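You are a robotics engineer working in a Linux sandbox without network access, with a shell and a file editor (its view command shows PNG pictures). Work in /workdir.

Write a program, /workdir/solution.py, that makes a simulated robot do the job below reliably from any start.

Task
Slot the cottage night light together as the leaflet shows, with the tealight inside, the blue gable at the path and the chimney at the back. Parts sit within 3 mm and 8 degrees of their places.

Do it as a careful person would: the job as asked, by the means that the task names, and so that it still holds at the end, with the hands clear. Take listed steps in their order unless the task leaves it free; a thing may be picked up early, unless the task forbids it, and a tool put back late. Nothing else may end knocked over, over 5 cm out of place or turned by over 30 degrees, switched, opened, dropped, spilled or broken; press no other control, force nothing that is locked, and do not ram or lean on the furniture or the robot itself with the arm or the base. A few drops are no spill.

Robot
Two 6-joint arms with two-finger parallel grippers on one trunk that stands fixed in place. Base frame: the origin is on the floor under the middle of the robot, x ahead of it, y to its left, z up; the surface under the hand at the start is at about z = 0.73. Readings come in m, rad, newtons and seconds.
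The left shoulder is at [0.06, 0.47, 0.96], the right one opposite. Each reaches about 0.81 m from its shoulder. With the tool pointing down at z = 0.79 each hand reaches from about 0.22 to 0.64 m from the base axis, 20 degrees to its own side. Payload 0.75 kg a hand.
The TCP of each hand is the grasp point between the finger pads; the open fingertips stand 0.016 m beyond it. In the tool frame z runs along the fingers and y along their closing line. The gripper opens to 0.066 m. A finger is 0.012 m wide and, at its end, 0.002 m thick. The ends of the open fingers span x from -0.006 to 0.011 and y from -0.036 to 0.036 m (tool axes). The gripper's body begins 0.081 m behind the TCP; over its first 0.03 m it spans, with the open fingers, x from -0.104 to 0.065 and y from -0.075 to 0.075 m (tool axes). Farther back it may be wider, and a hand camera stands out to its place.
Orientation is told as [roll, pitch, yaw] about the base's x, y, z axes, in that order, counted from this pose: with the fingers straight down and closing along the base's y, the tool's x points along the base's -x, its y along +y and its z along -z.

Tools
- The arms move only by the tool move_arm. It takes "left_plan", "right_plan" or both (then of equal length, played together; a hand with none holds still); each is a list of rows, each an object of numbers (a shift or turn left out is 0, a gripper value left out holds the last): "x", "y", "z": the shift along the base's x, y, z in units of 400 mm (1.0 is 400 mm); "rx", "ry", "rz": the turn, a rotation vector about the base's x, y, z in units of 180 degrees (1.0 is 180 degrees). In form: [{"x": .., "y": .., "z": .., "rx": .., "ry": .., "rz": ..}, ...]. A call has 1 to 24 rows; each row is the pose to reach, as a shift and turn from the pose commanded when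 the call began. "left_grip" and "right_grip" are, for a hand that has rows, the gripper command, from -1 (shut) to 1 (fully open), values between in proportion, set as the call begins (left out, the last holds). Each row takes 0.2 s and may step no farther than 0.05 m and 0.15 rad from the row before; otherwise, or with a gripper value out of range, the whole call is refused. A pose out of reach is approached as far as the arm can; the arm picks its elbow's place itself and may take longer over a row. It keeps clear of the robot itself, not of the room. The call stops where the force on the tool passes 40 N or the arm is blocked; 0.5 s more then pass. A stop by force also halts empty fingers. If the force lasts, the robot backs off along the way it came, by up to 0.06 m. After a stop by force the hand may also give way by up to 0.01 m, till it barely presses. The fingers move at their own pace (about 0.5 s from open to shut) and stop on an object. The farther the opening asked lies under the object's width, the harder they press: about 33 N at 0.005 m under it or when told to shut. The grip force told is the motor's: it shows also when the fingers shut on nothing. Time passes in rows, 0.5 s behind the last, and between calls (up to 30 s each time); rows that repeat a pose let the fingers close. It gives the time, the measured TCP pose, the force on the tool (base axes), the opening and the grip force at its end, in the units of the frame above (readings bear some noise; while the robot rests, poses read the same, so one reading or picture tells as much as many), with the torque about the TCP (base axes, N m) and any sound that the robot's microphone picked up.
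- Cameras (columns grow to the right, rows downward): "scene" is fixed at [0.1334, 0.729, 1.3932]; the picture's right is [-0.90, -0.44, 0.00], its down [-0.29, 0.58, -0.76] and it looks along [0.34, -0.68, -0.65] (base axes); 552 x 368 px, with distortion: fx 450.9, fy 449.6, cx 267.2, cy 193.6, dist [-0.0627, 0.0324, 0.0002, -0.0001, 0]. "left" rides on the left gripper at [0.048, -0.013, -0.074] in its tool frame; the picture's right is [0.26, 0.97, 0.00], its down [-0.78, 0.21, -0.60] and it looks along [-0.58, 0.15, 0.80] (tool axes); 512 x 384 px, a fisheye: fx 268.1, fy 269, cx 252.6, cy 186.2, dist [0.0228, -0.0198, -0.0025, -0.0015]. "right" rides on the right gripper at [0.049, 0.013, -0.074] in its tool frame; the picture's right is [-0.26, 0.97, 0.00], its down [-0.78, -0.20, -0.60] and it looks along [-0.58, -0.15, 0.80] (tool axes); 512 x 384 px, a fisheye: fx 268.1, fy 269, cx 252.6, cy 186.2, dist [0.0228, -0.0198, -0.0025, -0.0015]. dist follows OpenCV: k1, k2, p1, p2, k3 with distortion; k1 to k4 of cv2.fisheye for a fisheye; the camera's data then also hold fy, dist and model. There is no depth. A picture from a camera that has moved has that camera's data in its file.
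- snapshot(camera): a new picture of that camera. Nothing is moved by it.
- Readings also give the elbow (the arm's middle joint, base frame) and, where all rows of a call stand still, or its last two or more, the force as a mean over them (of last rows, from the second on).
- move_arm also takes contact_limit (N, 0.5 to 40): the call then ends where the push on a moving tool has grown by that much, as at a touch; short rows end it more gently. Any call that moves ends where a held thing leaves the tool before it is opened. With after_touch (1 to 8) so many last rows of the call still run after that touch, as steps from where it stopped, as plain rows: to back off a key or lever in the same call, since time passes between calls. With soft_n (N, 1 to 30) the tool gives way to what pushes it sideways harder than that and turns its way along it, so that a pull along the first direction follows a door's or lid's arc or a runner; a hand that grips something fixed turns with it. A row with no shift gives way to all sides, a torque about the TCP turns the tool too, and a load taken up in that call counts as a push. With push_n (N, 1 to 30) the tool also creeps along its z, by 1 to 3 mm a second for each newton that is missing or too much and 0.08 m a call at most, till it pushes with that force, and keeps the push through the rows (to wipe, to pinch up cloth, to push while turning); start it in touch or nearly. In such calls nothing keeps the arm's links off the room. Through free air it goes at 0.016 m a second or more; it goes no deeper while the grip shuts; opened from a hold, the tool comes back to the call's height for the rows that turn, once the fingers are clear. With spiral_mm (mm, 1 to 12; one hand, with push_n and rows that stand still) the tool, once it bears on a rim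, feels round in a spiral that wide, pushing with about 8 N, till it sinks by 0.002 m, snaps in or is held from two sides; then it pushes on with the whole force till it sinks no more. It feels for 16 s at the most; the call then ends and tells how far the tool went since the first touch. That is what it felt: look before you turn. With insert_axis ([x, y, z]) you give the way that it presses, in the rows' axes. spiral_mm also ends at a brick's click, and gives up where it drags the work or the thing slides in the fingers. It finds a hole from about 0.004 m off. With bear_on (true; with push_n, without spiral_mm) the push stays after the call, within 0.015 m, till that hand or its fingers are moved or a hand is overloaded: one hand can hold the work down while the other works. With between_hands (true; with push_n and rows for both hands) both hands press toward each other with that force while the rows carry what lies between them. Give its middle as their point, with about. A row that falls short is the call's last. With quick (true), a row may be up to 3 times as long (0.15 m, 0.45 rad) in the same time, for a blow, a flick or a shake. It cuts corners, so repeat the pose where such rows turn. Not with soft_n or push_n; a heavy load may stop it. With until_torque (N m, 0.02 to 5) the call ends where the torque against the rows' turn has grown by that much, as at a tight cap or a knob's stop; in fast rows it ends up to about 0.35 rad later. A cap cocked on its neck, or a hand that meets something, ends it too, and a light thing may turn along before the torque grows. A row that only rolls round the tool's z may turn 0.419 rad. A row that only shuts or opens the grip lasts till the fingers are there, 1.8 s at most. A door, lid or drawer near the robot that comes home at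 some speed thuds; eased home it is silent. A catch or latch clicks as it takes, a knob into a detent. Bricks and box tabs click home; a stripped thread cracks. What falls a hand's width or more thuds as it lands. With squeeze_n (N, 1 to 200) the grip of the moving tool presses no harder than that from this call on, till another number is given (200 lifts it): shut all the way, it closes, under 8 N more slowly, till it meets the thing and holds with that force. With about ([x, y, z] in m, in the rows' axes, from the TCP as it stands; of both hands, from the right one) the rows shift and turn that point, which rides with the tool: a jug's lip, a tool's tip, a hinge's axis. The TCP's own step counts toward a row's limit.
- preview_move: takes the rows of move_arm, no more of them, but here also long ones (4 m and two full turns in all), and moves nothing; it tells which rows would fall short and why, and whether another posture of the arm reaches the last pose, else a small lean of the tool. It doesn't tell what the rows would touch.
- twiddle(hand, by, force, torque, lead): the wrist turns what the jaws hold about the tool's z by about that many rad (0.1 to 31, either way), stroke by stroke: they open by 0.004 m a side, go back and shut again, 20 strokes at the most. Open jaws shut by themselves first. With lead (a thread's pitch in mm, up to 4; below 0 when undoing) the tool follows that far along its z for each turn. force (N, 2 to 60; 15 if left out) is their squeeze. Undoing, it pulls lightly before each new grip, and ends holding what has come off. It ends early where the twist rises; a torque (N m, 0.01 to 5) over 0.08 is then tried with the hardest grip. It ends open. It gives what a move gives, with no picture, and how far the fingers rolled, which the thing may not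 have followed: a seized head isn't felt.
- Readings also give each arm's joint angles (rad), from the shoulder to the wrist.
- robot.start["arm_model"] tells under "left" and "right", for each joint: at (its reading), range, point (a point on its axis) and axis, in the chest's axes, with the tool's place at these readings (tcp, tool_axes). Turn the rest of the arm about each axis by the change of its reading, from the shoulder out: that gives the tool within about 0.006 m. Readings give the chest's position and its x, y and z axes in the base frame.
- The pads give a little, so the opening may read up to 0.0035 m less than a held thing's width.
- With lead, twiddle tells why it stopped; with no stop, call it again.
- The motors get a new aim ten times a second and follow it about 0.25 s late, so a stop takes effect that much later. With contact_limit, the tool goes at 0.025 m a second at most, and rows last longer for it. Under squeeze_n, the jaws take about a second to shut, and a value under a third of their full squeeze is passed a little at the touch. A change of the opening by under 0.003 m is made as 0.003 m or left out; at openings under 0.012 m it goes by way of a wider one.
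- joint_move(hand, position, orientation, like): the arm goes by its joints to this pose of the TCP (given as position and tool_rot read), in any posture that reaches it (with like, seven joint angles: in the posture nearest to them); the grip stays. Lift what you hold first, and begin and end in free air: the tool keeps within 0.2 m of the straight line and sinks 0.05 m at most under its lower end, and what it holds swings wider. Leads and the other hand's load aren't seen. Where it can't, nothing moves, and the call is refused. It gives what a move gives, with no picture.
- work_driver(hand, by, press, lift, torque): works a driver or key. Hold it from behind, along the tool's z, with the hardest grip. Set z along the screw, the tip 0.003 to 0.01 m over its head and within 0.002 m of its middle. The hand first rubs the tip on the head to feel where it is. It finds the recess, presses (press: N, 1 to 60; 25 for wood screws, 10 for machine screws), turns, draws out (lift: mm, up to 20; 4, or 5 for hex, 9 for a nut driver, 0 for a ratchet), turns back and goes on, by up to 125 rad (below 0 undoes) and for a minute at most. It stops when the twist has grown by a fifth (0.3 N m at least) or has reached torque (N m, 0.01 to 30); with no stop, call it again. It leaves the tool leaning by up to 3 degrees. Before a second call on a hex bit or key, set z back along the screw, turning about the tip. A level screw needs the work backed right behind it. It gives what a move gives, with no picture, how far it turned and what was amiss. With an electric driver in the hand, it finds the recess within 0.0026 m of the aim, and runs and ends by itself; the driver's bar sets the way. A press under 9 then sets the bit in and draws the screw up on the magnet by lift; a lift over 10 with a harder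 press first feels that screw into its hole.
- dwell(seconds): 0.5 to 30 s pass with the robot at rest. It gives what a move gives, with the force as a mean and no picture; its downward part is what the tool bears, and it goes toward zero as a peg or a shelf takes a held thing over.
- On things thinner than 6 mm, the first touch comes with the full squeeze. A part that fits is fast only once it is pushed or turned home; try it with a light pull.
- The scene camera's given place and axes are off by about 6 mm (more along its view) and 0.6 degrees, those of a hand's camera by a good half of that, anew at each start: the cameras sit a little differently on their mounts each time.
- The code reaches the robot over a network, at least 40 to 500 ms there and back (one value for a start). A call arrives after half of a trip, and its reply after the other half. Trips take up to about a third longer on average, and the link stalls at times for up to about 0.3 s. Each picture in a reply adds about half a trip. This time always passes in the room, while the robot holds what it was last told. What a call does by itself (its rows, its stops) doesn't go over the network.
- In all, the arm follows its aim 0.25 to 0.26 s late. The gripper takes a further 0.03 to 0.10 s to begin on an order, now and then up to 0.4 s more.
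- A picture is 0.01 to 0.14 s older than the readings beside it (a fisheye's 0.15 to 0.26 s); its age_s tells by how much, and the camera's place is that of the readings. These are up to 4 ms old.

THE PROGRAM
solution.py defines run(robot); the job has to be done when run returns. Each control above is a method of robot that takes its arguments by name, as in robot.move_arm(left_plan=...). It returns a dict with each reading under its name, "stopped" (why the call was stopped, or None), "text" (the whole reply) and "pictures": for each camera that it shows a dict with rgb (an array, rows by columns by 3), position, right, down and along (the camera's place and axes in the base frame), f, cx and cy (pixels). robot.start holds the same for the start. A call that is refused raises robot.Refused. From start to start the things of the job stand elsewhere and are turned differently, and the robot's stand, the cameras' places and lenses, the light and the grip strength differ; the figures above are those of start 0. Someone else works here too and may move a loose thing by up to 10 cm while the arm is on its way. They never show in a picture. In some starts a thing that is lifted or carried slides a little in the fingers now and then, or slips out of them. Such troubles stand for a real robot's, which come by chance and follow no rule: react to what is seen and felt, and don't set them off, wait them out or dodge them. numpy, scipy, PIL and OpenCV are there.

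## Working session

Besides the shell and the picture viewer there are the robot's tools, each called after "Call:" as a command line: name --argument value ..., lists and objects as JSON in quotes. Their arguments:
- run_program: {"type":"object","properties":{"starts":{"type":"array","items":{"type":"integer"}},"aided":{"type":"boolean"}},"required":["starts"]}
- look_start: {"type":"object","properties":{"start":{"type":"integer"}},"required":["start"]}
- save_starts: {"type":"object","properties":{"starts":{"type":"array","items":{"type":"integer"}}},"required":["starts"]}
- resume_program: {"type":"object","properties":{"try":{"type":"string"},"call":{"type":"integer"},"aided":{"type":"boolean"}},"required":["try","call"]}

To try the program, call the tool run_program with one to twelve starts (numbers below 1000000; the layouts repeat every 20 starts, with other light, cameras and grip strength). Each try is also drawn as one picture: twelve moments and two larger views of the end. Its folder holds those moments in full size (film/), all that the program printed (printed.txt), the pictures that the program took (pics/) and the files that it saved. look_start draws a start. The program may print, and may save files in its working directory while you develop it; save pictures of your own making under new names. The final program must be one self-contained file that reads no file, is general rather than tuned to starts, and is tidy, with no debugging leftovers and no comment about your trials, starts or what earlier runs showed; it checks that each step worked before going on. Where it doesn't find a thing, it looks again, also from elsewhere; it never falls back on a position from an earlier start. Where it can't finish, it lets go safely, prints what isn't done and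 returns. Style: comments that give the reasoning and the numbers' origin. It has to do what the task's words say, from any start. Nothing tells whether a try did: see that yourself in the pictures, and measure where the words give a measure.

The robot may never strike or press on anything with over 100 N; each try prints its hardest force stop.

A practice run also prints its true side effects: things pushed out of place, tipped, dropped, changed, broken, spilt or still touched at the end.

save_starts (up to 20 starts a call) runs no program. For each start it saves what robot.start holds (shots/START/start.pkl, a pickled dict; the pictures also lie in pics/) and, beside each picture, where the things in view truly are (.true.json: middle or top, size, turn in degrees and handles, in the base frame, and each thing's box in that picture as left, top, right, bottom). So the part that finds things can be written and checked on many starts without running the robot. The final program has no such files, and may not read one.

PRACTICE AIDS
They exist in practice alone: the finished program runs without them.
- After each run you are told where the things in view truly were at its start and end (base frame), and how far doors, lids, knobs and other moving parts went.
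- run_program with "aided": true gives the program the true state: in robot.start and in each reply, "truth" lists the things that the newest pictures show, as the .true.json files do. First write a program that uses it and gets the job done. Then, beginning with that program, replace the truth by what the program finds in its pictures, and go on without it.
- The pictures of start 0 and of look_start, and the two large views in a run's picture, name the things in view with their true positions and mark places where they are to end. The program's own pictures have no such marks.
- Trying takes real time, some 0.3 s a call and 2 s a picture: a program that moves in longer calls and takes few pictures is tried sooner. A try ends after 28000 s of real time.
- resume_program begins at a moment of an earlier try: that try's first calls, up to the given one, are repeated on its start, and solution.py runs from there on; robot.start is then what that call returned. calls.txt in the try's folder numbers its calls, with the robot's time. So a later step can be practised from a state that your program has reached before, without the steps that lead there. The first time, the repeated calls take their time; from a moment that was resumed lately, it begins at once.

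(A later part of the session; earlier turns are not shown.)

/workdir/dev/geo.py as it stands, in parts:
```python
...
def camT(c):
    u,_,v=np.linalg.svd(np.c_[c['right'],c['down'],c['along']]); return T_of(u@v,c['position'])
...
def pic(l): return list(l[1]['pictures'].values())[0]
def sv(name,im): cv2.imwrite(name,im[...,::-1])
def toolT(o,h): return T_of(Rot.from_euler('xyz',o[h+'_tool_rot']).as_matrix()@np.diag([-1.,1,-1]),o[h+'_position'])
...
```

View /workdir/v/a.png

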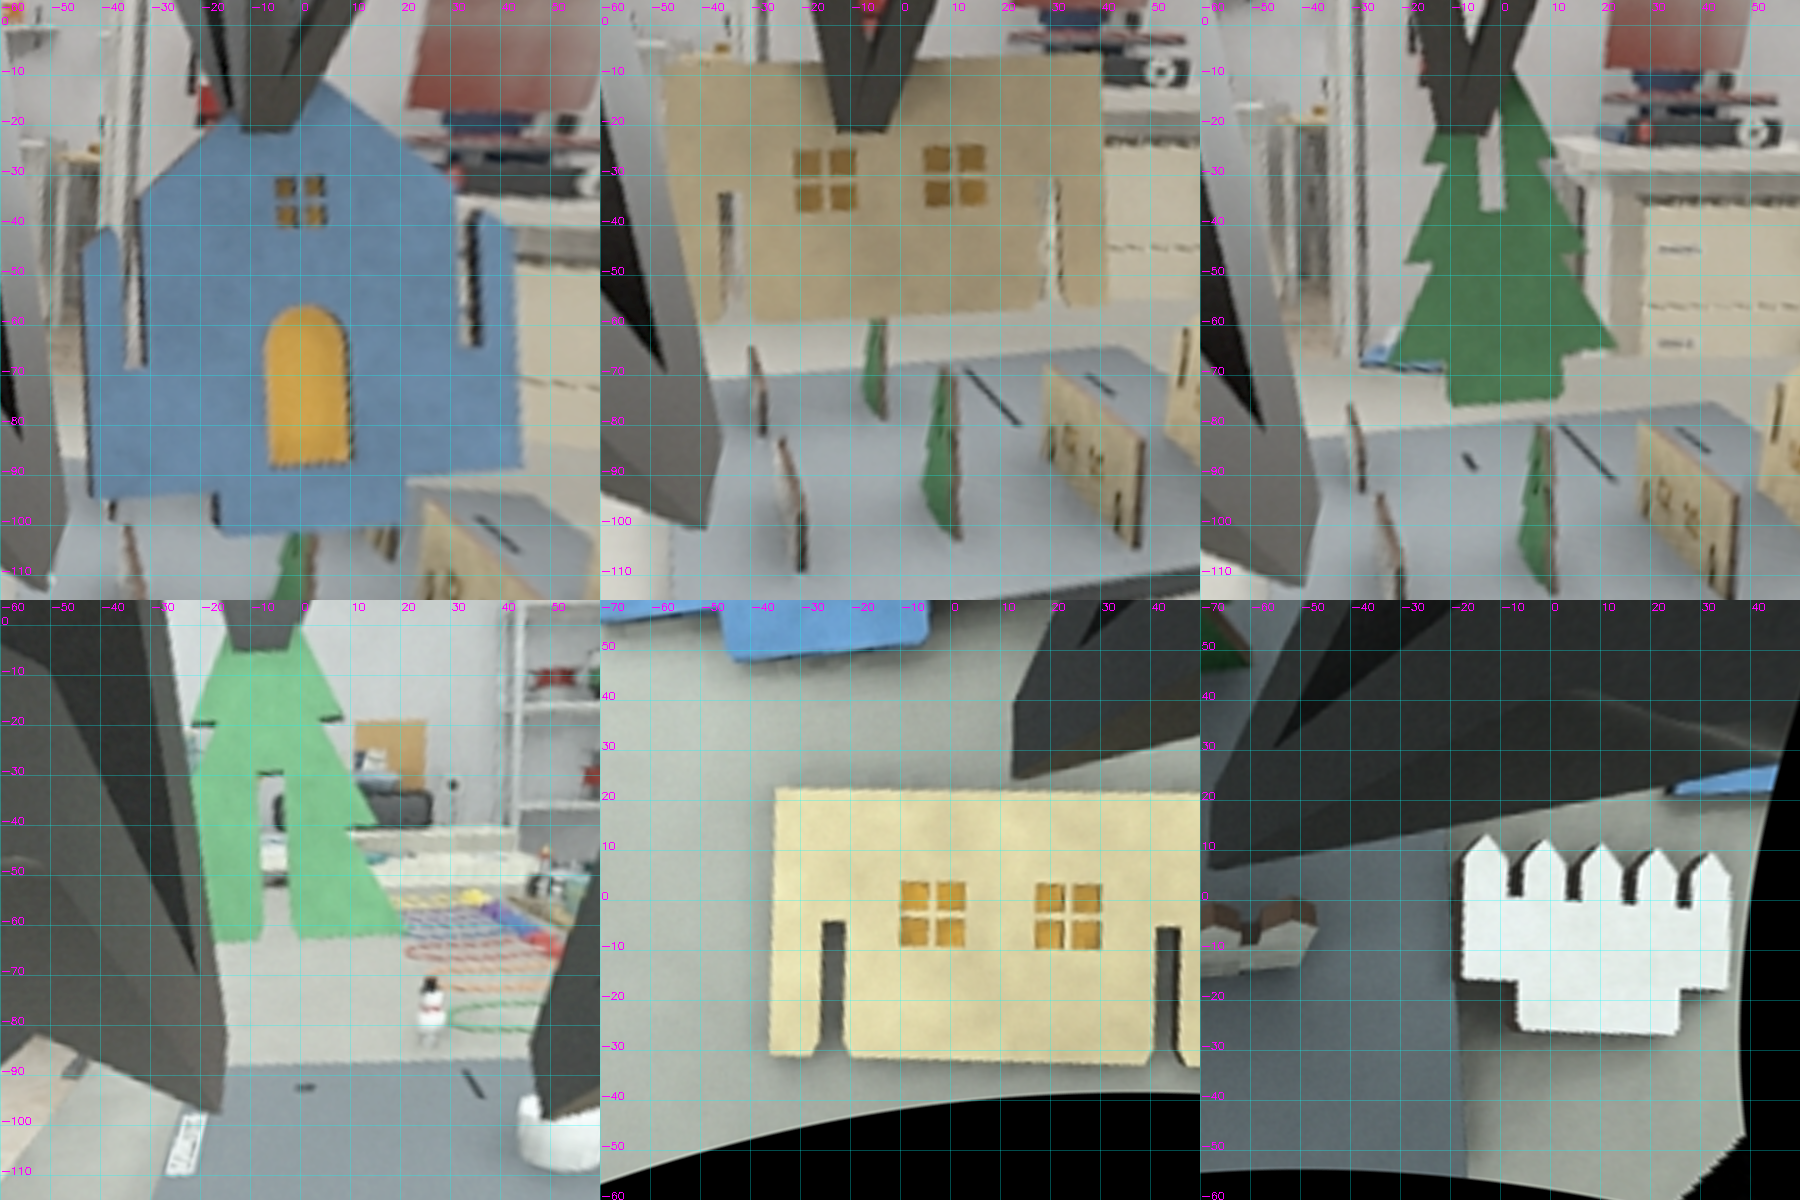

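```bash
cd /workdir
mkdir -p src; cat > src/00_head.py <<'EOF'
"""Slots the cottage night light together."""

import cv2
import numpy as np
from scipy.spatial import ConvexHull
from scipy.spatial.transform import Rotation

MM = 0.001
DEG = np.pi / 180


# ---------------------------------------------------------------------------------------------
# Poses: 4 x 4 matrices
# ---------------------------------------------------------------------------------------------

def pose(place=(0, 0, 0), turn=None):
    T = np.eye(4)
    T[:3, 3] = place
    if turn is not None:
        T[:3, :3] = turn
    return T


def rot(vector):
    return cv2.Rodrigues(np.asarray(vector, float))[0]


def rot_vector(R):
    return Rotation.from_matrix(R).as_rotvec()


def nudge(six):
    """The pose of a shift (first three numbers) and a rotation vector (last three)."""
    return pose(six[:3], rot(six[3:6]))


def as_six(T):
    return np.r_[T[:3, 3], rot_vector(T[:3, :3])]


def flat(x=0.0, y=0.0, z=0.0, yaw=0.0):
    return pose((x, y, z), rot((0, 0, yaw)))


def inv(T):
    return pose(-T[:3, :3].T @ T[:3, 3], T[:3, :3].T)


def carry(T, points):
    return np.asarray(points, float) @ T[:3, :3].T + T[:3, 3]


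def shifted(T, by):
    """T moved along the axes of the frame that it is given in."""
    return pose(by) @ T


def yaw_of(T):
    return np.arctan2(T[1, 0], T[0, 0])


def tilt_of(T):
    return np.arccos(np.clip(T[2, 2], -1, 1))


def wrap(angle):
    return (angle + np.pi) % (2 * np.pi) - np.pi


def unit(v):
    v = np.asarray(v, float)
    return v / (np.linalg.norm(v, axis=-1, keepdims=True) + 1e-12)


def norm(v):
    return np.linalg.norm(v, axis=-1)


def nearest_rotation(M):
    u, _, v = np.linalg.svd(M)
    return u @ v

EOF
cat > src/10_shapes.py <<'EOF'

# ---------------------------------------------------------------------------------------------
# Shapes: solids that know their edges and what they hide
# ---------------------------------------------------------------------------------------------

# Surfaces, as the mean and the spread of ln(red/green) and ln(blue/green) once the table is made
# neutral. HOLE and GRIP are only known to be dark, ANY stands for what lies behind an outline.
WOOD, PLY, BURNT, BLUE, GREEN, RED, CLAY, WHITE, BLACK, SLATE, STONE, AMBER, HOLE, GRIP, ANY = range(15)
TINTS = np.array([
    (0.12, -0.36, 0.07, 0.13), (0.08, -0.30, 0.08, 0.13), (0.22, -0.12, 0.14, 0.14),
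    (-0.38, 0.36, 0.16, 0.14), (-0.50, -0.36, 0.22, 0.20), (1.00, 0.02, 0.30, 0.14),
    (0.42, -0.36, 0.14, 0.18), (0.00, 0.03, 0.06, 0.08), (0.00, 0.05, 0.15, 0.15),
    (-0.09, 0.15, 0.06, 0.08), (0.27, -0.25, 0.10, 0.12), (0.25, -0.85, 0.14, 0.35),
    (0.0, 0.0, 9.0, 9.0), (0.00, 0.04, 0.10, 0.12), (0.0, 0.0, 9.0, 9.0)])
# Rank of brightness; surfaces two ranks apart always show which of them is the darker.
SHADES = np.array([4, 3, 1, 2, 2, 2, 2, 5, 0, 2, 2, 3, 0, 0, np.nan])


class Shape:
    """Edges, cut into short pieces, and the volumes that can hide them. Built in millimetres."""

    PIECE = 2.0  # about three pixels at the working distance of 0.18 m

    def __init__(self):
        self.edges = []
        self.volumes = []
        self.corners = np.zeros((0, 3))

    def edge(self, a, b, faces, smooth=False):
        """faces: twice (outward normal, way into the face, its width, its surface)."""
        self.edges.append(np.r_[a, b, smooth, np.hstack(faces[0]), np.hstack(faces[1])])

    def volume(self, points, inside):
        points = np.array(points, float)
        self.volumes.append((points.min(0), points.max(0), inside))
        self.corners = np.vstack([self.corners, points * MM])

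    def prism(self, outline, y0, y1, cap, rim, breadth=15.0):
        """A counter-clockwise outline in x and z, drawn out from y0 to y1."""
        p = np.array([(x, 0, z) for x, z in outline], float)
        way = unit(np.roll(p, -1, 0) - p)
        length = norm(np.roll(p, -1, 0) - p)
        out = np.c_[way[:, 2], 0 * length, -way[:, 0]]
        for i in range(len(p)):
            for y, side in ((y0, -1), (y1, 1)):
                self.edge(p[i] + (0, y, 0), p[(i + 1) % len(p)] + (0, y, 0),
                          [((0, side, 0), -out[i], breadth, cap), (out[i], (0, -side, 0), y1 - y0, rim)])
            self.edge(p[i] + (0, y0, 0), p[i] + (0, y1, 0),
                      [(out[i], way[i], length[i], rim), (out[i - 1], -way[i - 1], length[i - 1], rim)])
        low = p.min(0)[::2] - 1
        mask = np.zeros(((p.max(0)[::2] - low + 2) * 5).astype(int)[::-1], np.uint8)
        cv2.fillPoly(mask, [np.round((p[:, ::2] - low) * 5).astype(np.int32)], 1)
        mask = cv2.erode(mask, np.ones((5, 5), np.uint8)) > 0

        def inside(q):
            ij = np.clip(np.round((q[..., ::2] - low) * 5).astype(int), 0, np.array(mask.shape[::-1]) - 1)
            return mask[ij[..., 1], ij[..., 0]]
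        self.volume(np.vstack([p + (0, y0, 0), p + (0, y1, 0)]), inside)
        return self

    def lathe(self, profile, at=(0, 0, 0), sides=32):
        """(radius, z, surface of the next stretch), from the foot's axis outward and up."""
        angles = np.arange(sides + 1) * 2 * np.pi / sides
        spoke = np.c_[np.cos(angles), np.sin(angles), 0 * angles]
        middle = unit(spoke[1:] + spoke[:-1])
        up = np.array([0.0, 0, 1])
        rz = np.array([q[:2] for q in profile], float)
        way, length = unit(np.diff(rz, axis=0)), norm(np.diff(rz, axis=0))
        ring = rz[:, None, :1] * spoke + rz[:, None, 1:] * up + at
        for i in range(len(way)):
            out, along = way[i, 1] * middle - way[i, 0] * up, way[i, 0] * middle + way[i, 1] * up
            surface = profile[i][2]
            for k in range(sides):
                if abs(way[i, 1]) > 0.1:
                    round_ = np.cross(up, spoke[k])
                    self.edge(ring[i, k], ring[i + 1, k], [(out[k], round_, np.inf, surface),
                                                           (out[k - 1], -round_, np.inf, surface)], True)
                if i:
                    before = profile[i - 1][2]
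                    smooth = way[i] @ way[i - 1] > 0.6 and surface == before
                    self.edge(ring[i, k], ring[i, k + 1], [
                        (out[k], along[k], np.inf if smooth else length[i], surface),
                        (way[i - 1, 1] * middle[k] - way[i - 1, 0] * up,
                         -way[i - 1, 0] * middle[k] - way[i - 1, 1] * up,
                         np.inf if smooth else length[i - 1], before)], smooth)
        rising = rz[:np.argmax(rz[:, 1]) + 1]

        def inside(q):
            q = q - at
            return np.hypot(q[..., 0], q[..., 1]) < np.interp(q[..., 2], rising[:, 1], rising[:, 0]) - 0.4
        self.volume(ring[:, :-1:2].reshape(-1, 3), inside)
        return self

    def block(self, points, surface=None):
        """The convex hull of some points; without a surface it only hides and obstructs."""
        points = np.array(points, float)
        hull = ConvexHull(points)
        planes = hull.equations
        for i, corners in enumerate(hull.simplices if surface is not None else ()):
            for j in hull.neighbors[i]:
                if i < j and planes[i, :3] @ planes[j, :3] < 0.995:
                    a, b = points[np.intersect1d(corners, hull.simplices[j])]
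                    faces = []
                    for k in (i, j):
                        way = unit(np.cross(planes[k, :3], b - a))
                        reach = (points[np.abs(points @ planes[k, :3] + planes[k, 3]) < 0.3] - a) @ way
                        reach = reach[np.argmax(np.abs(reach))]
                        faces.append((planes[k, :3], way * np.sign(reach), abs(reach), surface))
                    self.edge(a, b, faces)
        planes = np.unique(planes.round(4), axis=0)
        self.volume(points, lambda q: (q @ planes[:, :3].T + planes[:, 3]).max(-1) < -0.3)
        return self

    def mark(self, points, normal, surface, around):
        """A convex patch on a face: a slot's mouth, a window or a painted spot."""
        points = np.array(points, float)
        for a, b in zip(points, np.roll(points, -1, 0)):
            way = unit(np.cross(normal, b - a))
            way *= np.sign((points.mean(0) - a) @ way)
            self.edge(a, b, [(normal, -way, 15.0, around), (normal, way, ((points - a) @ way).max(), surface)])
        return self

    def done(self):
        edges = np.array(self.edges).reshape(-1, 23)
        counts = self.pieces(edges)
        edges = np.repeat(edges, counts, 0)
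        part = np.concatenate([(np.arange(n) + 0.5) / n for n in counts] + [[]])[:, None]
        self.points = (edges[:, :3] + part * (edges[:, 3:6] - edges[:, :3])) * MM
        self.spans = (edges[:, 3:6] - edges[:, :3]) / np.repeat(counts, counts)[:, None] * MM
        self.smooth = edges[:, 6] > 0
        faces = edges[:, 7:].reshape(-1, 2, 8)
        self.normals, self.ways = faces[..., :3], faces[..., 3:6]
        self.widths, self.surfaces = faces[..., 6] * MM, faces[..., 7].astype(int)
        return self

    def pieces(self, edges):
        return np.ceil(norm(edges[:, 3:6] - edges[:, :3]) / self.PIECE).astype(int)

    def hides(self, points, eye):
        """Which of the points the shape hides from the eye, all in the shape's own frame."""
        points = points / MM
        way = eye / MM - points
        length = norm(way)
        way = way / length[:, None] + 1e-9
        hidden = np.zeros(len(points), bool)
        for low, high, inside in self.volumes:
            a, b = (low + 0.25 - points) / way, (high - 0.25 - points) / way
            enter, leave = np.minimum(a, b).max(1).clip(0), np.minimum(np.maximum(a, b).min(1), length)
            k = np.nonzero((leave > enter) & ~hidden)[0]
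            if len(k):
                t = enter[k, None] + (leave - enter)[k, None] * np.linspace(0.01, 0.99, 24)
                hidden[k] = inside(points[k, None] + t[..., None] * way[k, None]).any(1)
        return hidden


def oblong(x, y, half_x, half_y):
    return [(x + i * half_x, y + j * half_y) for i, j in ((-1, -1), (1, -1), (1, 1), (-1, 1))]


def oval(x, y, half_x, half_y, sides=24):
    return [(x + half_x * np.cos(a), y + half_y * np.sin(a)) for a in np.arange(sides) * 2 * np.pi / sides]


def box(xs, ys, zs):
    return [(x, y, z) for x in xs for y in ys for z in zs]


def mirrored(half):
    """A whole outline from its right half, which is given from the bottom up."""
    return list(half) + [(-x, z) for x, z in half[::-1] if x > 0]

EOF
cat > src/20_vision.py <<'EOF'

# ---------------------------------------------------------------------------------------------
# Vision: shapes are fitted to the edges in the hand cameras' pictures
# ---------------------------------------------------------------------------------------------

def sample(image, uv):
    """The image at these pixel places, of any leading shape."""
    flat_uv = uv.reshape(len(uv), -1, 2).astype(np.float32)
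    values = cv2.remap(image, flat_uv, None, cv2.INTER_LINEAR, borderMode=cv2.BORDER_REPLICATE)
    return values.reshape(uv.shape[:-1] + image.shape[2:])


def tint(rgb):
    logs = np.log(rgb + 8.0)  # the 8 keeps the grain of dark pixels from passing for colour
    return logs[..., ::2] - logs[..., 1:2]


def likeness(tints, surfaces):
    """0 to 1: how well these tints go with these surfaces."""
    known = TINTS[surfaces]
    return np.exp(-0.5 * (((tints - known[..., :2]) / known[..., 2:]) ** 2).sum(-1))


class Picture:
    """A fisheye picture with its colour cast taken out."""

    def __init__(self, data, cast=None):
        self.focal = np.array([data["f"], data["fy"]])
        self.centre = np.array([data["cx"], data["cy"]])
        self.bend = np.asarray(data["dist"], float)
        self.size = np.array(data["rgb"].shape[1::-1])
        rgb = data["rgb"].astype(np.float32)
        self.cast = self.table_tint(rgb) if cast is None else cast
        self.rgb = rgb * np.exp([-self.cast[0], 0, -self.cast[1]]).astype(np.float32)
        self.fingers = []  # (shape, pose in the camera's frame) of whatever rides with the camera

    @staticmethod
    def table_tint(rgb):
        """The commonest tint among the light pixels is that of the grey table."""
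        small = cv2.blur(rgb, (5, 5))[::3, ::3].reshape(-1, 3)
        tints = tint(small[(small.max(1) < 245) & (small[:, 1] > np.percentile(small[:, 1], 55))])
        middle = np.array([0.0, -0.05])
        for spread in (0.08, 0.05, 0.03, 0.03, 0.03):
            weights = np.exp(-0.5 * (norm(tints - middle) / spread) ** 2) + 1e-12
            middle = weights @ tints / weights.sum()
        return middle

    def bent(self, angle):
        return angle * (1 + angle ** 2 * np.polyval(self.bend[::-1], angle ** 2))

    def pixels(self, points):
        across = np.hypot(points[..., 0], points[..., 1]) + 1e-12
        scale = self.bent(np.arctan2(across, points[..., 2]).clip(0, 1.3)) / across
        return points[..., :2] * scale[..., None] * self.focal + self.centre

    def rays(self, uv):
        xy = (np.asarray(uv, float) - self.centre) / self.focal
        angle = radius = norm(xy) + 1e-9
        for _ in range(6):
            angle = angle * radius / self.bent(angle)
        return np.concatenate([xy * (np.sin(angle) / radius)[..., None], np.cos(angle)[..., None]], -1)

    def shows(self, points, others=(), border=4):
        """Which points (camera frame) lie in the picture, hidden neither by fingers nor by others."""
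        uv = self.pixels(points)
        seen = (uv > border).all(1) & (uv < self.size - 1 - border).all(1)
        seen &= norm((uv - self.centre) / self.focal) < 0.98  # farther out the lens goes black
        for shape, T in list(others) + self.fingers:
            back = inv(T)
            k = np.nonzero(seen)[0]
            seen[k] = ~shape.hides(carry(back, points[k]), back[:3, 3])
        return seen


class Edges:
    """The visible pieces of one shape's edges, and the steps in the picture that may be theirs."""

    def __init__(self, picture, shape, T, others):
        self.picture = picture
        sight = inv(T)[:3, 3] - shape.points
        distance = norm(sight)
        facing = np.einsum("nij,nj->ni", shape.normals, sight) / distance[:, None]
        with np.errstate(invalid="ignore"):
            wide = shape.widths * facing * picture.focal[0] / distance[:, None]  # in pixels
        front = facing > 0
        k = np.nonzero(np.where(shape.smooth, front[:, 0] != front[:, 1], front.any(1)))[0]
        k = k[picture.shows(carry(T, shape.points[k]), others)]
        # Side a is the face that shows wider; side b is the other face, or what lies behind.
        a = np.argmax(np.where(front[k], wide[k], -1), axis=1)
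        wide_a, wide_b = wide[k, a], np.where(front[k, 1 - a], wide[k, 1 - a], np.inf)
        points = carry(T, shape.points[k])
        uv = picture.pixels(points)
        along = picture.pixels(points + shape.spans[k] @ T[:3, :3].T) - uv
        inward = picture.pixels(points + shape.ways[k, a] @ T[:3, :3].T * 1e-4) - uv
        across = unit(along)[:, ::-1] * (1, -1)
        across *= np.where((across * inward).sum(1) > 0, -1, 1)[:, None]
        self.surfaces = np.c_[shape.surfaces[k, a], np.where(front[k, 1 - a], shape.surfaces[k, 1 - a], ANY)]
        # A face that shows narrower than two pixels melts into its neighbours.
        keep = (wide_a > 2) & (wide_b > 2) & (norm(along) > 0.5)
        keep |= (wide_a > 2) & (wide_b < 0.7) & (norm(along) > 0.5)
        self.surfaces[wide_b < 0.7, 1] = ANY
        self.index, self.points = k[keep], shape.points[k[keep]]
        self.uv, self.across, self.surfaces = uv[keep], across[keep], self.surfaces[keep]
        self.weights = np.minimum(norm(along[keep]) / 3, 1)
        # Faces of one paint may be lit alike, so their crease need not show.
        self.telling = self.weights * (self.surfaces[:, 0] != self.surfaces[:, 1])

    def search(self, reach):
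        """Keeps for each piece the three likeliest steps within reach (pixels) across it."""
        self.offsets, self.scores = np.zeros((2, len(self.uv), 3))
        if not len(self.uv):
            return
        steps = np.arange(-np.ceil(reach) - 2.5, np.ceil(reach) + 2.6, 0.5)
        line = self.uv[:, None] + steps[:, None] * self.across[:, None]
        along = self.across[:, None, ::-1] * (1, -1)
        colours = sum(sample(self.picture.rgb, line + k * along) for k in (-1, 0, 1)) / 3
        slope = norm(colours[:, 2:] - colours[:, :-2])[:, 2:-2] + norm(colours[:, 4:] - colours[:, :-4])[:, 1:-1] / 2
        before, here, after = slope[:, :-2], slope[:, 1:-1], slope[:, 2:]
        side_a, side_b = colours[:, :-8], colours[:, 8:]
        strength = here / (colours[:, 4:-4].mean(-1) + 30)
        score = strength ** 2 / (strength ** 2 + 0.15 ** 2) * ((here > before) & (here >= after))
        for side, surfaces in ((side_a, self.surfaces[:, :1]), (side_b, self.surfaces[:, 1:])):
            score *= 0.03 + 0.97 * likeness(tint(side), surfaces) ** 0.5
        rank = SHADES[self.surfaces[:, 0]] - SHADES[self.surfaces[:, 1]]
        dark = np.isin(self.surfaces[:, 0], (GRIP, BLACK)) & (self.surfaces[:, 1] == ANY)
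        lighter = np.where(dark, -1, np.where(np.abs(rank) >= 2, np.sign(rank), 0))
        score *= np.where((side_a - side_b).sum(-1) * lighter[:, None] < 0, 0.03, 1)
        peak = steps[4:-4] + 0.25 * ((before - after) / np.minimum(before - 2 * here + after, -1e-6)).clip(-1, 1)
        best = np.argsort(-score, axis=1)[:, :3]
        self.offsets, self.scores = np.take_along_axis(peak, best, 1), np.take_along_axis(score, best, 1)

    def moved(self, T):
        """How far the pieces lie across themselves from where they were sought, at the pose T."""
        return ((self.picture.pixels(carry(T, self.points)) - self.uv) * self.across).sum(1)


class Fit:
    """Finds the numbers x for which the shapes' edges lie on the pictures' edges.

    layout(x) gives for each picture a list of (name, shape, pose in the camera's frame). A shape
    without a name only hides others. Beforehand x is taken to be zero, give or take spread.
    """

    STRAY = 0.08  # a step that scores less than this is as likely to be clutter

    def __init__(self, pictures, layout, spread, start=None, doubt=1.0):
        self.pictures, self.layout, self.spread = pictures, layout, np.array(spread, float)
        self.x = np.zeros(len(self.spread)) if start is None else np.array(start, float)
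        self.random = np.random.default_rng(0)
        for share in (doubt, doubt / 3):
            self.sweep(share)
        for blur in (1.5, 0.8, 0.5):
            self.polish(blur)

    def linearise(self, share=None, reach=3.0):
        views = self.layout(self.x)
        trials = [self.layout(self.x + step) for step in np.diag(self.spread * 1e-3)]
        self.found, slopes = [], []
        for i, (picture, things) in enumerate(zip(self.pictures, views)):
            for j, (name, shape, T) in enumerate(things):
                if name is not None:
                    edges = Edges(picture, shape, T, [thing[1:] for thing in things])
                    slope = np.array([edges.moved(trial[i][j][2]) * 1e3 if (trial[i][j][2] != T).any()
                                      else np.zeros(len(edges.uv)) for trial in trials]).T
                    if share and len(slope):
                        reach = np.clip(2.5 * share * np.percentile(norm(slope), 80), 3, 24)
                    edges.search(reach)
                    self.found.append((name, i, edges))
                    slopes.append(slope)
        self.slope = np.vstack(slopes)  # pixels for each spread of each number
        self.offsets, self.scores, self.weights = (
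            np.concatenate([getattr(edges, field) for _, _, edges in self.found])
            for field in ("offsets", "scores", "weights"))

    def sweep(self, share):
        """Tries many x at once and draws them together, so that a wrong edge can't trap the fit."""
        self.linearise(share)
        k = self.random.permutation(len(self.slope))[:500]
        if not len(k):
            return
        slope, offsets, scores = self.slope[k].astype(np.float32), self.offsets[k], self.scores[k]
        weights = self.weights[k] * len(self.slope) / len(k)
        middle, root = np.zeros(len(self.x)), np.eye(len(self.x)) * share
        for _ in range(7):
            tries = middle + self.random.normal(size=(300, len(middle))) @ root.T
            tries[0] = middle
            blur = max(1.0, 0.35 * np.median(norm(slope @ root)))
            miss = ((tries @ slope.T)[..., None] - offsets).astype(np.float32) / np.float32(blur)
            merit = (scores.astype(np.float32) / (1 + miss * miss)).max(-1) @ weights / 4
            merit -= 0.5 * ((tries + self.x / self.spread) ** 2).sum(1)
            best = tries[np.argsort(-merit)[:30]]
            middle = best.mean(0)
            root = np.linalg.cholesky(0.75 * np.atleast_2d(np.cov(best.T)) + 0.25 * root @ root.T)
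        self.x += middle * self.spread

    def polish(self, blur):
        """Least squares on the steps near the edges, each weighted by how likely it is the right one."""
        self.linearise()
        move = np.zeros(len(self.x))
        for _ in range(6):
            miss = self.offsets - (self.slope @ move)[:, None]
            belief = self.scores * np.exp(-0.5 * (miss / blur) ** 2)
            belief /= belief.sum(1, keepdims=True) + self.STRAY
            # Neighbouring pieces share their errors, so each counts as good to one pixel only.
            weight = self.weights * belief.sum(1)
            information = self.slope.T @ (weight[:, None] * self.slope) + np.eye(len(move))
            pull = self.slope.T @ (self.weights * (belief * miss).sum(1)) - move - self.x / self.spread
            move += np.linalg.solve(information, pull)
        self.x += move * self.spread
        self.covariance = np.linalg.inv(information) * np.outer(self.spread, self.spread)
        self.hits = (self.scores * (np.abs(miss) < 1.0)).max(1, initial=0) > 0.15

    def support(self, name, picture=None):
        """The share of a shape's visible edges that were found, and how many pieces that is."""
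        hit = total = first = 0
        for other, i, edges in self.found:
            if other == name and picture in (None, i):
                hit += edges.telling @ self.hits[first:first + len(edges.uv)]
                total += edges.telling.sum()
            first += len(edges.uv)
        return hit / max(total, 1), hit

EOF
cat > dev/dv.py <<'EOF'
import sys,glob,pickle; sys.path.insert(0,'/workdir/dev')
def load(upto='99'):
    return '\n'.join(open(f).read() for f in sorted(glob.glob('/workdir/src/*.py')) if f.split('/')[-1][:2]<=upto)
import os
exec(compile(load(os.environ.get('UPTO','99')),'src','exec'))
import geo
from geo import pic,sv,camT,toolT
np.set_printoptions(linewidth=170,suppress=True,precision=3)
def draw(fit,i=0,s=2,crop=None):
    im=cv2.resize(fit.pictures[i].rgb.clip(0,255).astype(np.uint8),None,fx=s,fy=s,interpolation=cv2.INTER_CUBIC); first=0; al=[]
    for name,j,e in fit.found:
        if j==i:
            for uv,h in zip(e.uv,fit.hits[first:first+len(e.uv)]):
                cv2.circle(im,tuple(np.round(((uv+.5)*s-.5)*16).astype(int)),12,(0,255,255) if h else (255,0,255),-1,cv2.LINE_AA,4); al.append(uv)
        first+=len(e.uv)
    if crop and al:
        c=((np.min(al,0)+np.max(al,0))/2*s).astype(int); c=np.clip(c,crop//2,np.array(im.shape[1::-1])-crop//2); im=im[c[1]-crop//2:c[1]+crop//2,c[0]-crop//2:c[0]+crop//2]
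    return np.ascontiguousarray(im[::-1,::-1])
def tile(ims,cols,name='/workdir/v/a.png'):
    ims=list(ims)
    while len(ims)%cols: ims.append(ims[0]*0)
    sv(name,np.vstack([np.hstack(ims[i:i+cols]) for i in range(0,len(ims),cols)]))
def LG(r): return pickle.load(open(glob.glob(f'/workdir/runs/{r:03d}_*/log.pkl')[0],'rb'))
def shapefit(build,p0,pics,Ts,sig=None,rounds=4,spread=(.008,)*3+(.05,)*3,pspread=(.02,)*3+(.1,)*3,verbose=True):
    """refine dict of parameters p0 and the poses Ts (camera frame)"""
    from scipy.optimize import least_squares
    names=list(p0); p=np.array([p0[k] for k in names],float); Ts=list(Ts); sig=np.array([(sig or {}).get(k,2.0) for k in names]); pp=p.copy()
    orig=Shape.pieces
    for r in range(rounds):
        Shape.pieces=orig; sh=build(dict(zip(names,p))); cnt=orig(sh,np.array(sh.edges)); Shape.pieces=lambda s,e:cnt
        fits=[Fit([pc],lambda x,T=T:[[('a',sh,T@nudge(x))]],spread,doubt=1 if r==0 else .1) for pc,T in zip(pics,Ts)]
        Ts=[T@nudge(f.x) for T,f in zip(Ts,fits)]
        D=np.array([(build(dict(zip(names,p+d))).points-sh.points)/.01 for d in np.eye(len(p))*.01])
        obs=[]
        for pc,T in zip(pics,Ts):
            e=Edges(pc,sh,T,[(sh,T)]); e.search(4); obs.append(e)
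        v=np.zeros(len(p)+6*len(Ts))
        def mv(v): return [((e.picture.pixels(carry(T@nudge(v[len(p)+6*i:][:6]),e.points+np.tensordot(v[:len(p)],D[:,e.index],1)))-e.uv)*e.across).sum(1) for i,(e,T) in enumerate(zip(obs,Ts))]
        J=np.array([np.concatenate(mv(d))/1e-5 for d in np.eye(len(v))*1e-5]).T
        off=np.vstack([e.offsets for e in obs]); sc=np.vstack([e.scores for e in obs]); w0=np.concatenate([e.weights for e in obs])
        P=1/np.r_[sig,np.tile(pspread,len(Ts))]**2
        for blur in ((2,2,1.5,1.5,1,1,.7) if r<rounds-1 else (.7,.5,.5,.5)):
            m=off-(J@v)[:,None]; b=sc*np.exp(-.5*(m/blur)**2); b/=b.sum(1,keepdims=True)+.05
            H=J.T@((w0*b.sum(1))[:,None]*J)*9+np.diag(P); v+=np.linalg.solve(H,J.T@(w0*(b*m).sum(1))*9-P*(v+np.r_[p-pp,np.zeros(6*len(Ts))]))
        p=p+v[:len(p)]; Ts=[T@nudge(v[len(p)+6*i:][:6]) for i,T in enumerate(Ts)]
    Shape.pieces=orig
    sd=np.sqrt(np.diag(np.linalg.inv(H)))
    print(' '.join('%s=%.2f(%.2f)'%(k,a,s) for k,a,s in zip(names,p,sd)),'rms px %.2f'%np.sqrt((b*m*m).sum()/b.sum()),[round(f.support('a')[0],2) for f in fits])
    return dict(zip(names,p)),Ts,fits
EOF
cat > dev/m2.py <<'EOF'
from dv import *
def base(p):
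    s=Shape().block(box((-p['L'],p['L']),(-p['W'],p['W']),(-16,0)),WOOD)
    def m(pts,surf): s.mark([(x,y,0) for x,y in pts],(0,0,1),surf,WOOD)
    for y in (p['g0'],p['g1']): m(oblong(0,y,p['gl'],p['w']),HOLE)
    for k in (-1,1): m(oblong(k*p['tx'],p['ty'],p['tl'],p['w']),HOLE); m(oblong(k*p['fx'],p['fy'],p['fl'],p['w']),HOLE)
    m(oval(0,p['ry'],p['rr'],p['rr'],48),HOLE); m(oval(p['sx'],p['sy'],p['sr'],p['sr']),HOLE)
    for i in range(4): m(oval(p['p%dx'%i],p['p%dy'%i],p['pa'],p['pb']),STONE)
    return s.done()
p0=dict(L=120,W=80,g0=-10,g1=54,gl=20.4,w=2.3,tx=88,ty=25,tl=12.3,fx=66,fy=-65,fl=18.3,ry=22,rr=20.5,sx=-76,sy=-30,sr=6.5,pa=8,pb=6,p0x=-2,p0y=-24,p1x=2,p1y=-39,p2x=-2,p2y=-54,p3x=2,p3y=-69)
TB=flat(0.483,-0.01,0.746,-95*DEG)
if __name__=='__main__':
    L=LG(5); cs=[pic(l) for l in L[:6]]+[pic(LG(3)[1]),pic(LG(6)[6])]
    pics=[Picture(c) for c in cs]; Ts=[]
    sh=base(p0)
    for c,pc in zip(cs,pics):
        C=camT(c); best=None
        for k in range(12):
            st=np.random.default_rng(k).normal(size=6)*[.003,.003,.003,.04,.04,.03]
            f=Fit([pc],lambda x:[[('a',sh,inv(C@nudge(x))@TB)]],[.008]*3+[.05]*3,start=st,doubt=.5)
            if best is None or f.support('a')[1]>best.support('a')[1]: best=f
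        print(best.x,best.support('a'),pc.cast); Ts.append(inv(C@nudge(best.x))@TB)
    p,Ts,fits=shapefit(base,p0,pics,Ts,dict(L=.001,W=1),spread=[.002]*3+[.01]*3)
    tile([draw(f,s=1) for f in fits],4)
EOF
cd dev; time python3 m2.py
```

```text
[ 0.001 -0.001  0.005  0.012  0.038  0.001] (np.float64(0.8150932206246758), np.float64(435.4231711369428)) [-0.033 -0.062]
[ 0.002 -0.     0.006 -0.011  0.038 -0.006] (np.float64(0.6537078026358287), np.float64(328.0521579949427)) [-0.035 -0.06 ]
[ 0.006 -0.003 -0.005 -0.042 -0.002  0.044] (np.float64(0.8789947256924091), np.float64(412.20868683838313)) [ 0.011 -0.066]
[ 0.002 -0.006 -0.008 -0.011  0.018  0.057] (np.float64(0.7724717947805612), np.float64(418.7566547339053)) [ 0.012 -0.071]
[ 0.002 -0.006 -0.005 -0.019  0.015  0.055] (np.float64(0.6501349121127198), np.float64(306.88172195454786)) [ 0.015 -0.074]
[ 0.006 -0.004 -0.004 -0.042 -0.003  0.041] (np.float64(0.7090084353742357), np.float64(422.28881485551756)) [ 0.011 -0.069]
[ 0.003  0.     0.001 -0.013  0.052 -0.005] (np.float64(0.836672177541584), np.float64(403.2450935424803)) [-0.034 -0.057]
[ 0.003 -0.002 -0.008  0.01  -0.056  0.005] (np.float64(0.9815594399256209), np.float64(247.8127353077396)) [ 0.01  -0.049]
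L=120.00(0.00) W=79.96(0.03) g0=-10.06(0.03) g1=53.93(0.03) gl=20.27(0.04) w=2.15(0.01) tx=87.98(0.04) ty=24.92(0.03) tl=12.27(0.04) fx=65.03(0.04) fy=-64.99(0.03) fl=18.31(0.04) ry=21.88(0.03) rr=19.34(0.02) sx=-75.06(0.04) sy=-30.07(0.04) sr=6.51(0.02) pa=8.29(0.02) pb=5.82(0.01) p0x=-2.35(0.03) p0y=-24.42(0.03) p1x=2.22(0.03) p1y=-39.21(0.04) p2x=-2.39(0.03) p2y=-53.89(0.04) p3x=2.21(0.04) p3y=-68.53(0.04) rms px 0.19 [np.float64(0.92), np.float64(0.68), np.float64(0.97), np.float64(0.9), np.float64(0.68), np.float64(0.86), np.float64(0.85), np.float64(1.0)]
real	0m19.949s
user	0m20.070s
sys	0m0.420s
```

View /workdir/v/a.png

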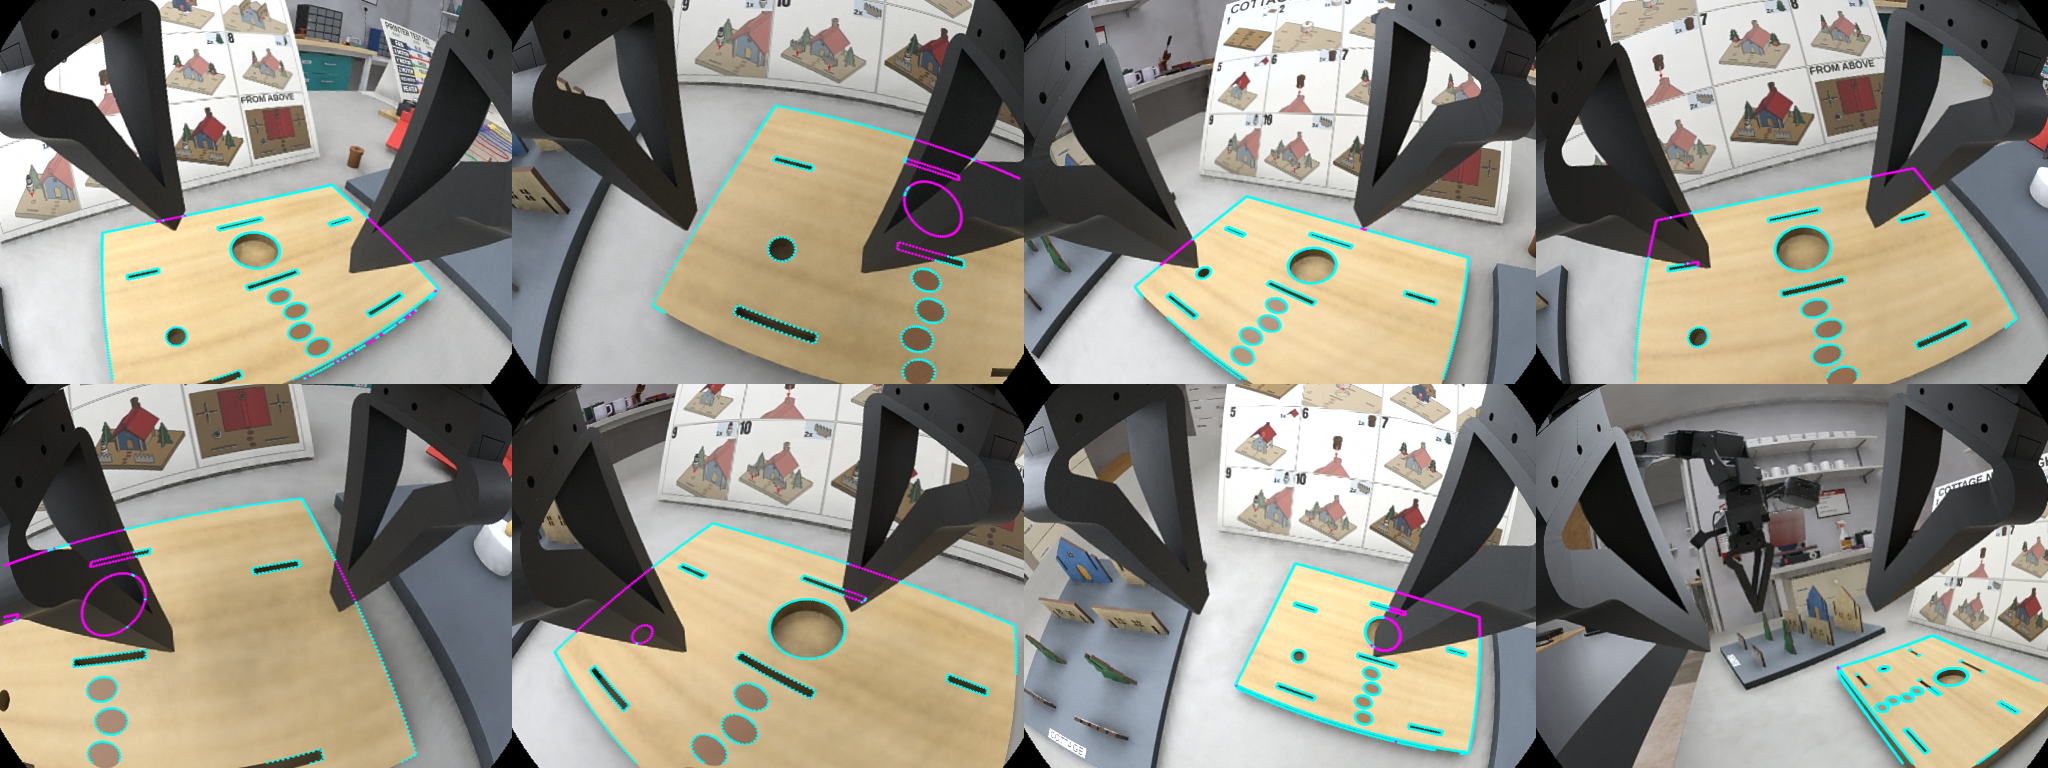

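```bash
cd /workdir
cd dev; cat > m3.py <<'EOF'
from dv import *
def window(s,x,z,a,b,face):
    for y in(-2,2):
        for i in(-1,1):
            for j in(-1,1): s.mark([(u,y,v) for u,v in oblong(x+i*(a+b)/2,z+j*(a+b)/2,(a-b)/2,(a-b)/2)],(0,np.sign(y),0),AMBER,face)
def gable(p,face=BLUE):
    k=p['k'];A=p['A'];a=p['sx']-p['sw'];b=p['sx']+p['sw'];W=p['W']
    s=Shape().prism(mirrored([(p['t']-p['c'],-p['d']),(p['t'],-p['d']+p['c2']),(p['t'],0),(W,0),(W,A-k*W),(b+p['m'],A-k*(b+p['m'])),(b,p['zb']),(b,p['sz']),(a,p['sz']),(a,p['za']),(a-p['m'],A-k*(a-p['m'])),(0,A)]),-2,2,face,BURNT)
    if face==BLUE: window(s,0,p['wz'],p['wa'],p['wb'],face)
    else:
        for i in(-1,1): window(s,i*p['wx'],p['wz'],p['wa'],p['wb'],face)
    return s.done()
def wall(p):
    a=p['sx']-p['sw'];b=p['sx']+p['sw']
    s=Shape().prism(mirrored([(a-p['m'],0),(a,p['mz']),(a,p['sz']),(b,p['sz']),(b,p['mz']),(b+p['m'],0),(p['W'],0),(p['W'],p['H'])]),-2,2,PLY,BURNT)
    for i in(-1,1): window(s,i*p['wx'],p['wz'],p['wa'],p['wb'],PLY)
    return s.done()
def tiers(p): return [(p['W'],0),(p['a1'],p['z1']),(p['b1'],p['z1']),(p['a2'],p['z2']),(p['b2'],p['z2'])]
def tabbed(p): return Shape().prism(mirrored([(p['t']-p['c'],-p['d']),(p['t'],-p['d']+1.5),(p['t'],0)]+tiers(p)+[(p['tx'],p['H']),(p['sw'],p['H']-3),(p['sw'],p['sz'])]),-2,2,GREEN,BURNT).done()
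def pointed(p): return Shape().prism(mirrored([(p['sw'],p['sz']),(p['sw'],p['mz']),(p['sw']+p['m'],0)]+tiers(p)+[(0,p['H'])]),-2,2,GREEN,BURNT).done()
def fence(p):
    pk=[]
    for i in(2,1): x=i*p['p']; pk+=[(x+p['h'],p['zs']),(x,p['H']),(x-p['h'],p['zs']),(x-p['h'],p['zg']),(x-p['p']+p['h'],p['zg'])]
    return Shape().prism(mirrored([(p['t']-p['c'],-p['d']),(p['t'],-p['d']+1.5),(p['t'],0),(2*p['p']+p['h'],0)]+pk+[(p['h'],p['zs']),(0,p['H'])]),-2,2,WHITE,BURNT).done()
HOLD=pose(turn=np.diag([-1.,1,-1]))
def init(sh,pcs,T0s,n=10,sp=(.006,.006,.006,.04,.04,.04)):
    out=[]
    for pc,T in zip(pcs,T0s):
        fs=[Fit([pc],lambda x:[[('a',sh,T@nudge(x))]],sp,start=np.random.default_rng(k).normal(size=6)*np.array(sp)*.7,doubt=.5) for k in range(n)]
        f=max(fs,key=lambda f:f.support('a')[1]); out.append(T@nudge(f.x))
    return out
if __name__=='__main__':
    L6=LG(6);L4=LG(4);L5=LG(5); ims=[]
    def go(build,p0,idx,h,H,sig,extra=()):
        cs=[pic(L6[i]) for i in idx]; Ts=[inv(camT(c))@toolT(L6[i][2],h)@HOLD@pose((-0.002 if h=='left' else -.006,0,-H/1e3-(0.009 if h=='left' else -.01))) for c,i in zip(cs,idx)]
        for i,T in extra: cs.append(pic(L5[i])); Ts.append(inv(camT(cs[-1]))@T)
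        pcs=[Picture(c) for c in cs]; Ts=init(build(p0),pcs,Ts)
        p,Ts,fits=shapefit(build,p0,pcs,Ts,sig,spread=[.002]*3+[.01]*3); ims.extend([draw(fits[0],s=2.5,crop=400),draw(fits[-1],s=2.5,crop=400)]); return p
    g=dict(W=46,A=88,k=.84,sx=35,sw=2.3,sz=26,t=20,c=1,c2=1.5,d=9,m=1,zb=54,za=58,wz=66,wa=5,wb=.8)
    sg=dict(W=.001,k=.03,m=.5,c=.5,c2=.5,wb=.3,sw=.4)
    go(gable,g,[12,13,14],'left',88,sg)
    go(lambda p:gable(p,PLY),{**g,'wx':16,'wz':33,'wa':6.5},[24,25,26],'left',88,sg)
    flatT=lambda x,y,z,yaw,H: flat(x,y,z,yaw*DEG)@pose(turn=rot((-np.pi/2,0,0)))@pose((0,0,-H/2e3))
    go(wall,dict(W=44,H=52,sx=32,sw=2.3,sz=26,m=1.2,mz=2.5,wx=13,wz=28,wa=6.3,wb=.7),[15,16,17],'left',49,dict(W=.001,m=.5,wb=.3,sw=.4),[(11,flatT(.314,.045+.012,.732,-85,52)),(12,flatT(.314,.045+.012,.732,-85,52))])
    tr=dict(W=24,a1=13.5,b1=18.5,z1=21,a2=9.5,b2=14,z2=42)
    go(tabbed,dict(tr,t=12,c=1,d=9,tx=4.5,H=60,sw=2.3,sz=31),[18,19,20],'left',58,dict(W=.001,c=.5,sw=.4))
    go(pointed,dict(tr,H=71,sw=2.3,sz=32,m=1.2,mz=2.5),[28,29],'right',71,dict(W=.001,m=.5,sw=.4))
    go(fence,dict(p=12.5,h=4.5,H=29,zs=24,zg=18,t=18,c=1,d=9),[21,22,23],'left',28,dict(t=.001,p=.5,h=.5),[(19,flatT(.333,.144-.008,.742,-82,20))])
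    tile(ims,4)
EOF
time python3 m3.py
```

```text
W=46.00(0.00) A=87.98(0.14) k=0.82(0.00) sx=35.99(0.04) sw=2.34(0.03) sz=26.06(0.09) t=20.04(0.07) c=1.31(0.26) c2=1.66(0.25) d=9.61(0.06) m=1.92(0.18) zb=53.65(0.22) za=60.38(0.24) wz=64.35(0.12) wa=5.24(0.07) wb=0.96(0.07) rms px 0.28 [np.float64(0.76), np.float64(0.75), np.float64(0.78)]
W=46.00(0.00) A=88.39(0.15) k=0.82(0.00) sx=36.12(0.04) sw=2.36(0.03) sz=26.19(0.09) t=20.04(0.07) c=1.61(0.29) c2=1.45(0.20) d=9.47(0.05) m=0.82(0.13) zb=52.20(0.20) za=59.65(0.29) wz=35.29(0.07) wa=6.31(0.04) wb=0.91(0.04) wx=15.06(0.04) rms px 0.29 [np.float64(0.72), np.float64(0.74), np.float64(0.71)]
W=44.00(0.00) H=51.86(0.06) sx=32.95(0.04) sw=1.22(0.03) sz=26.33(0.11) m=1.14(0.16) mz=2.58(0.28) wx=12.91(0.02) wz=27.91(0.04) wa=6.23(0.02) wb=0.79(0.02) rms px 0.29 [np.float64(0.88), np.float64(0.94), np.float64(0.93), np.float64(0.4), np.float64(0.37)]
W=24.00(0.00) a1=12.94(0.12) b1=19.04(0.11) z1=19.98(0.11) a2=9.09(0.10) b2=14.19(0.12) z2=39.88(0.21) t=11.91(0.07) c=1.20(0.28) d=9.37(0.08) tx=6.37(0.12) H=57.70(0.30) sw=2.44(0.04) sz=30.03(0.16) rms px 0.30 [np.float64(0.88), np.float64(0.66), np.float64(0.78)]
W=24.00(0.00) a1=13.33(0.15) b1=19.25(0.12) z1=18.71(0.17) a2=9.04(0.10) b2=13.55(0.10) z2=39.20(0.35) H=71.65(0.69) sw=2.36(0.04) sz=27.77(0.27) m=1.33(0.17) mz=2.91(0.38) rms px 0.34 [np.float64(0.65), np.float64(0.48)]
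p=12.48(0.05) h=4.77(0.03) H=28.37(0.15) zs=23.22(0.13) zg=16.21(0.10) t=18.00(0.00) c=1.64(0.25) d=9.53(0.07) rms px 0.36 [np.float64(0.83), np.float64(0.77), np.float64(0.7), np.float64(0.99)]
real	0m19.538s
user	0m20.392s
sys	0m0.158s
```

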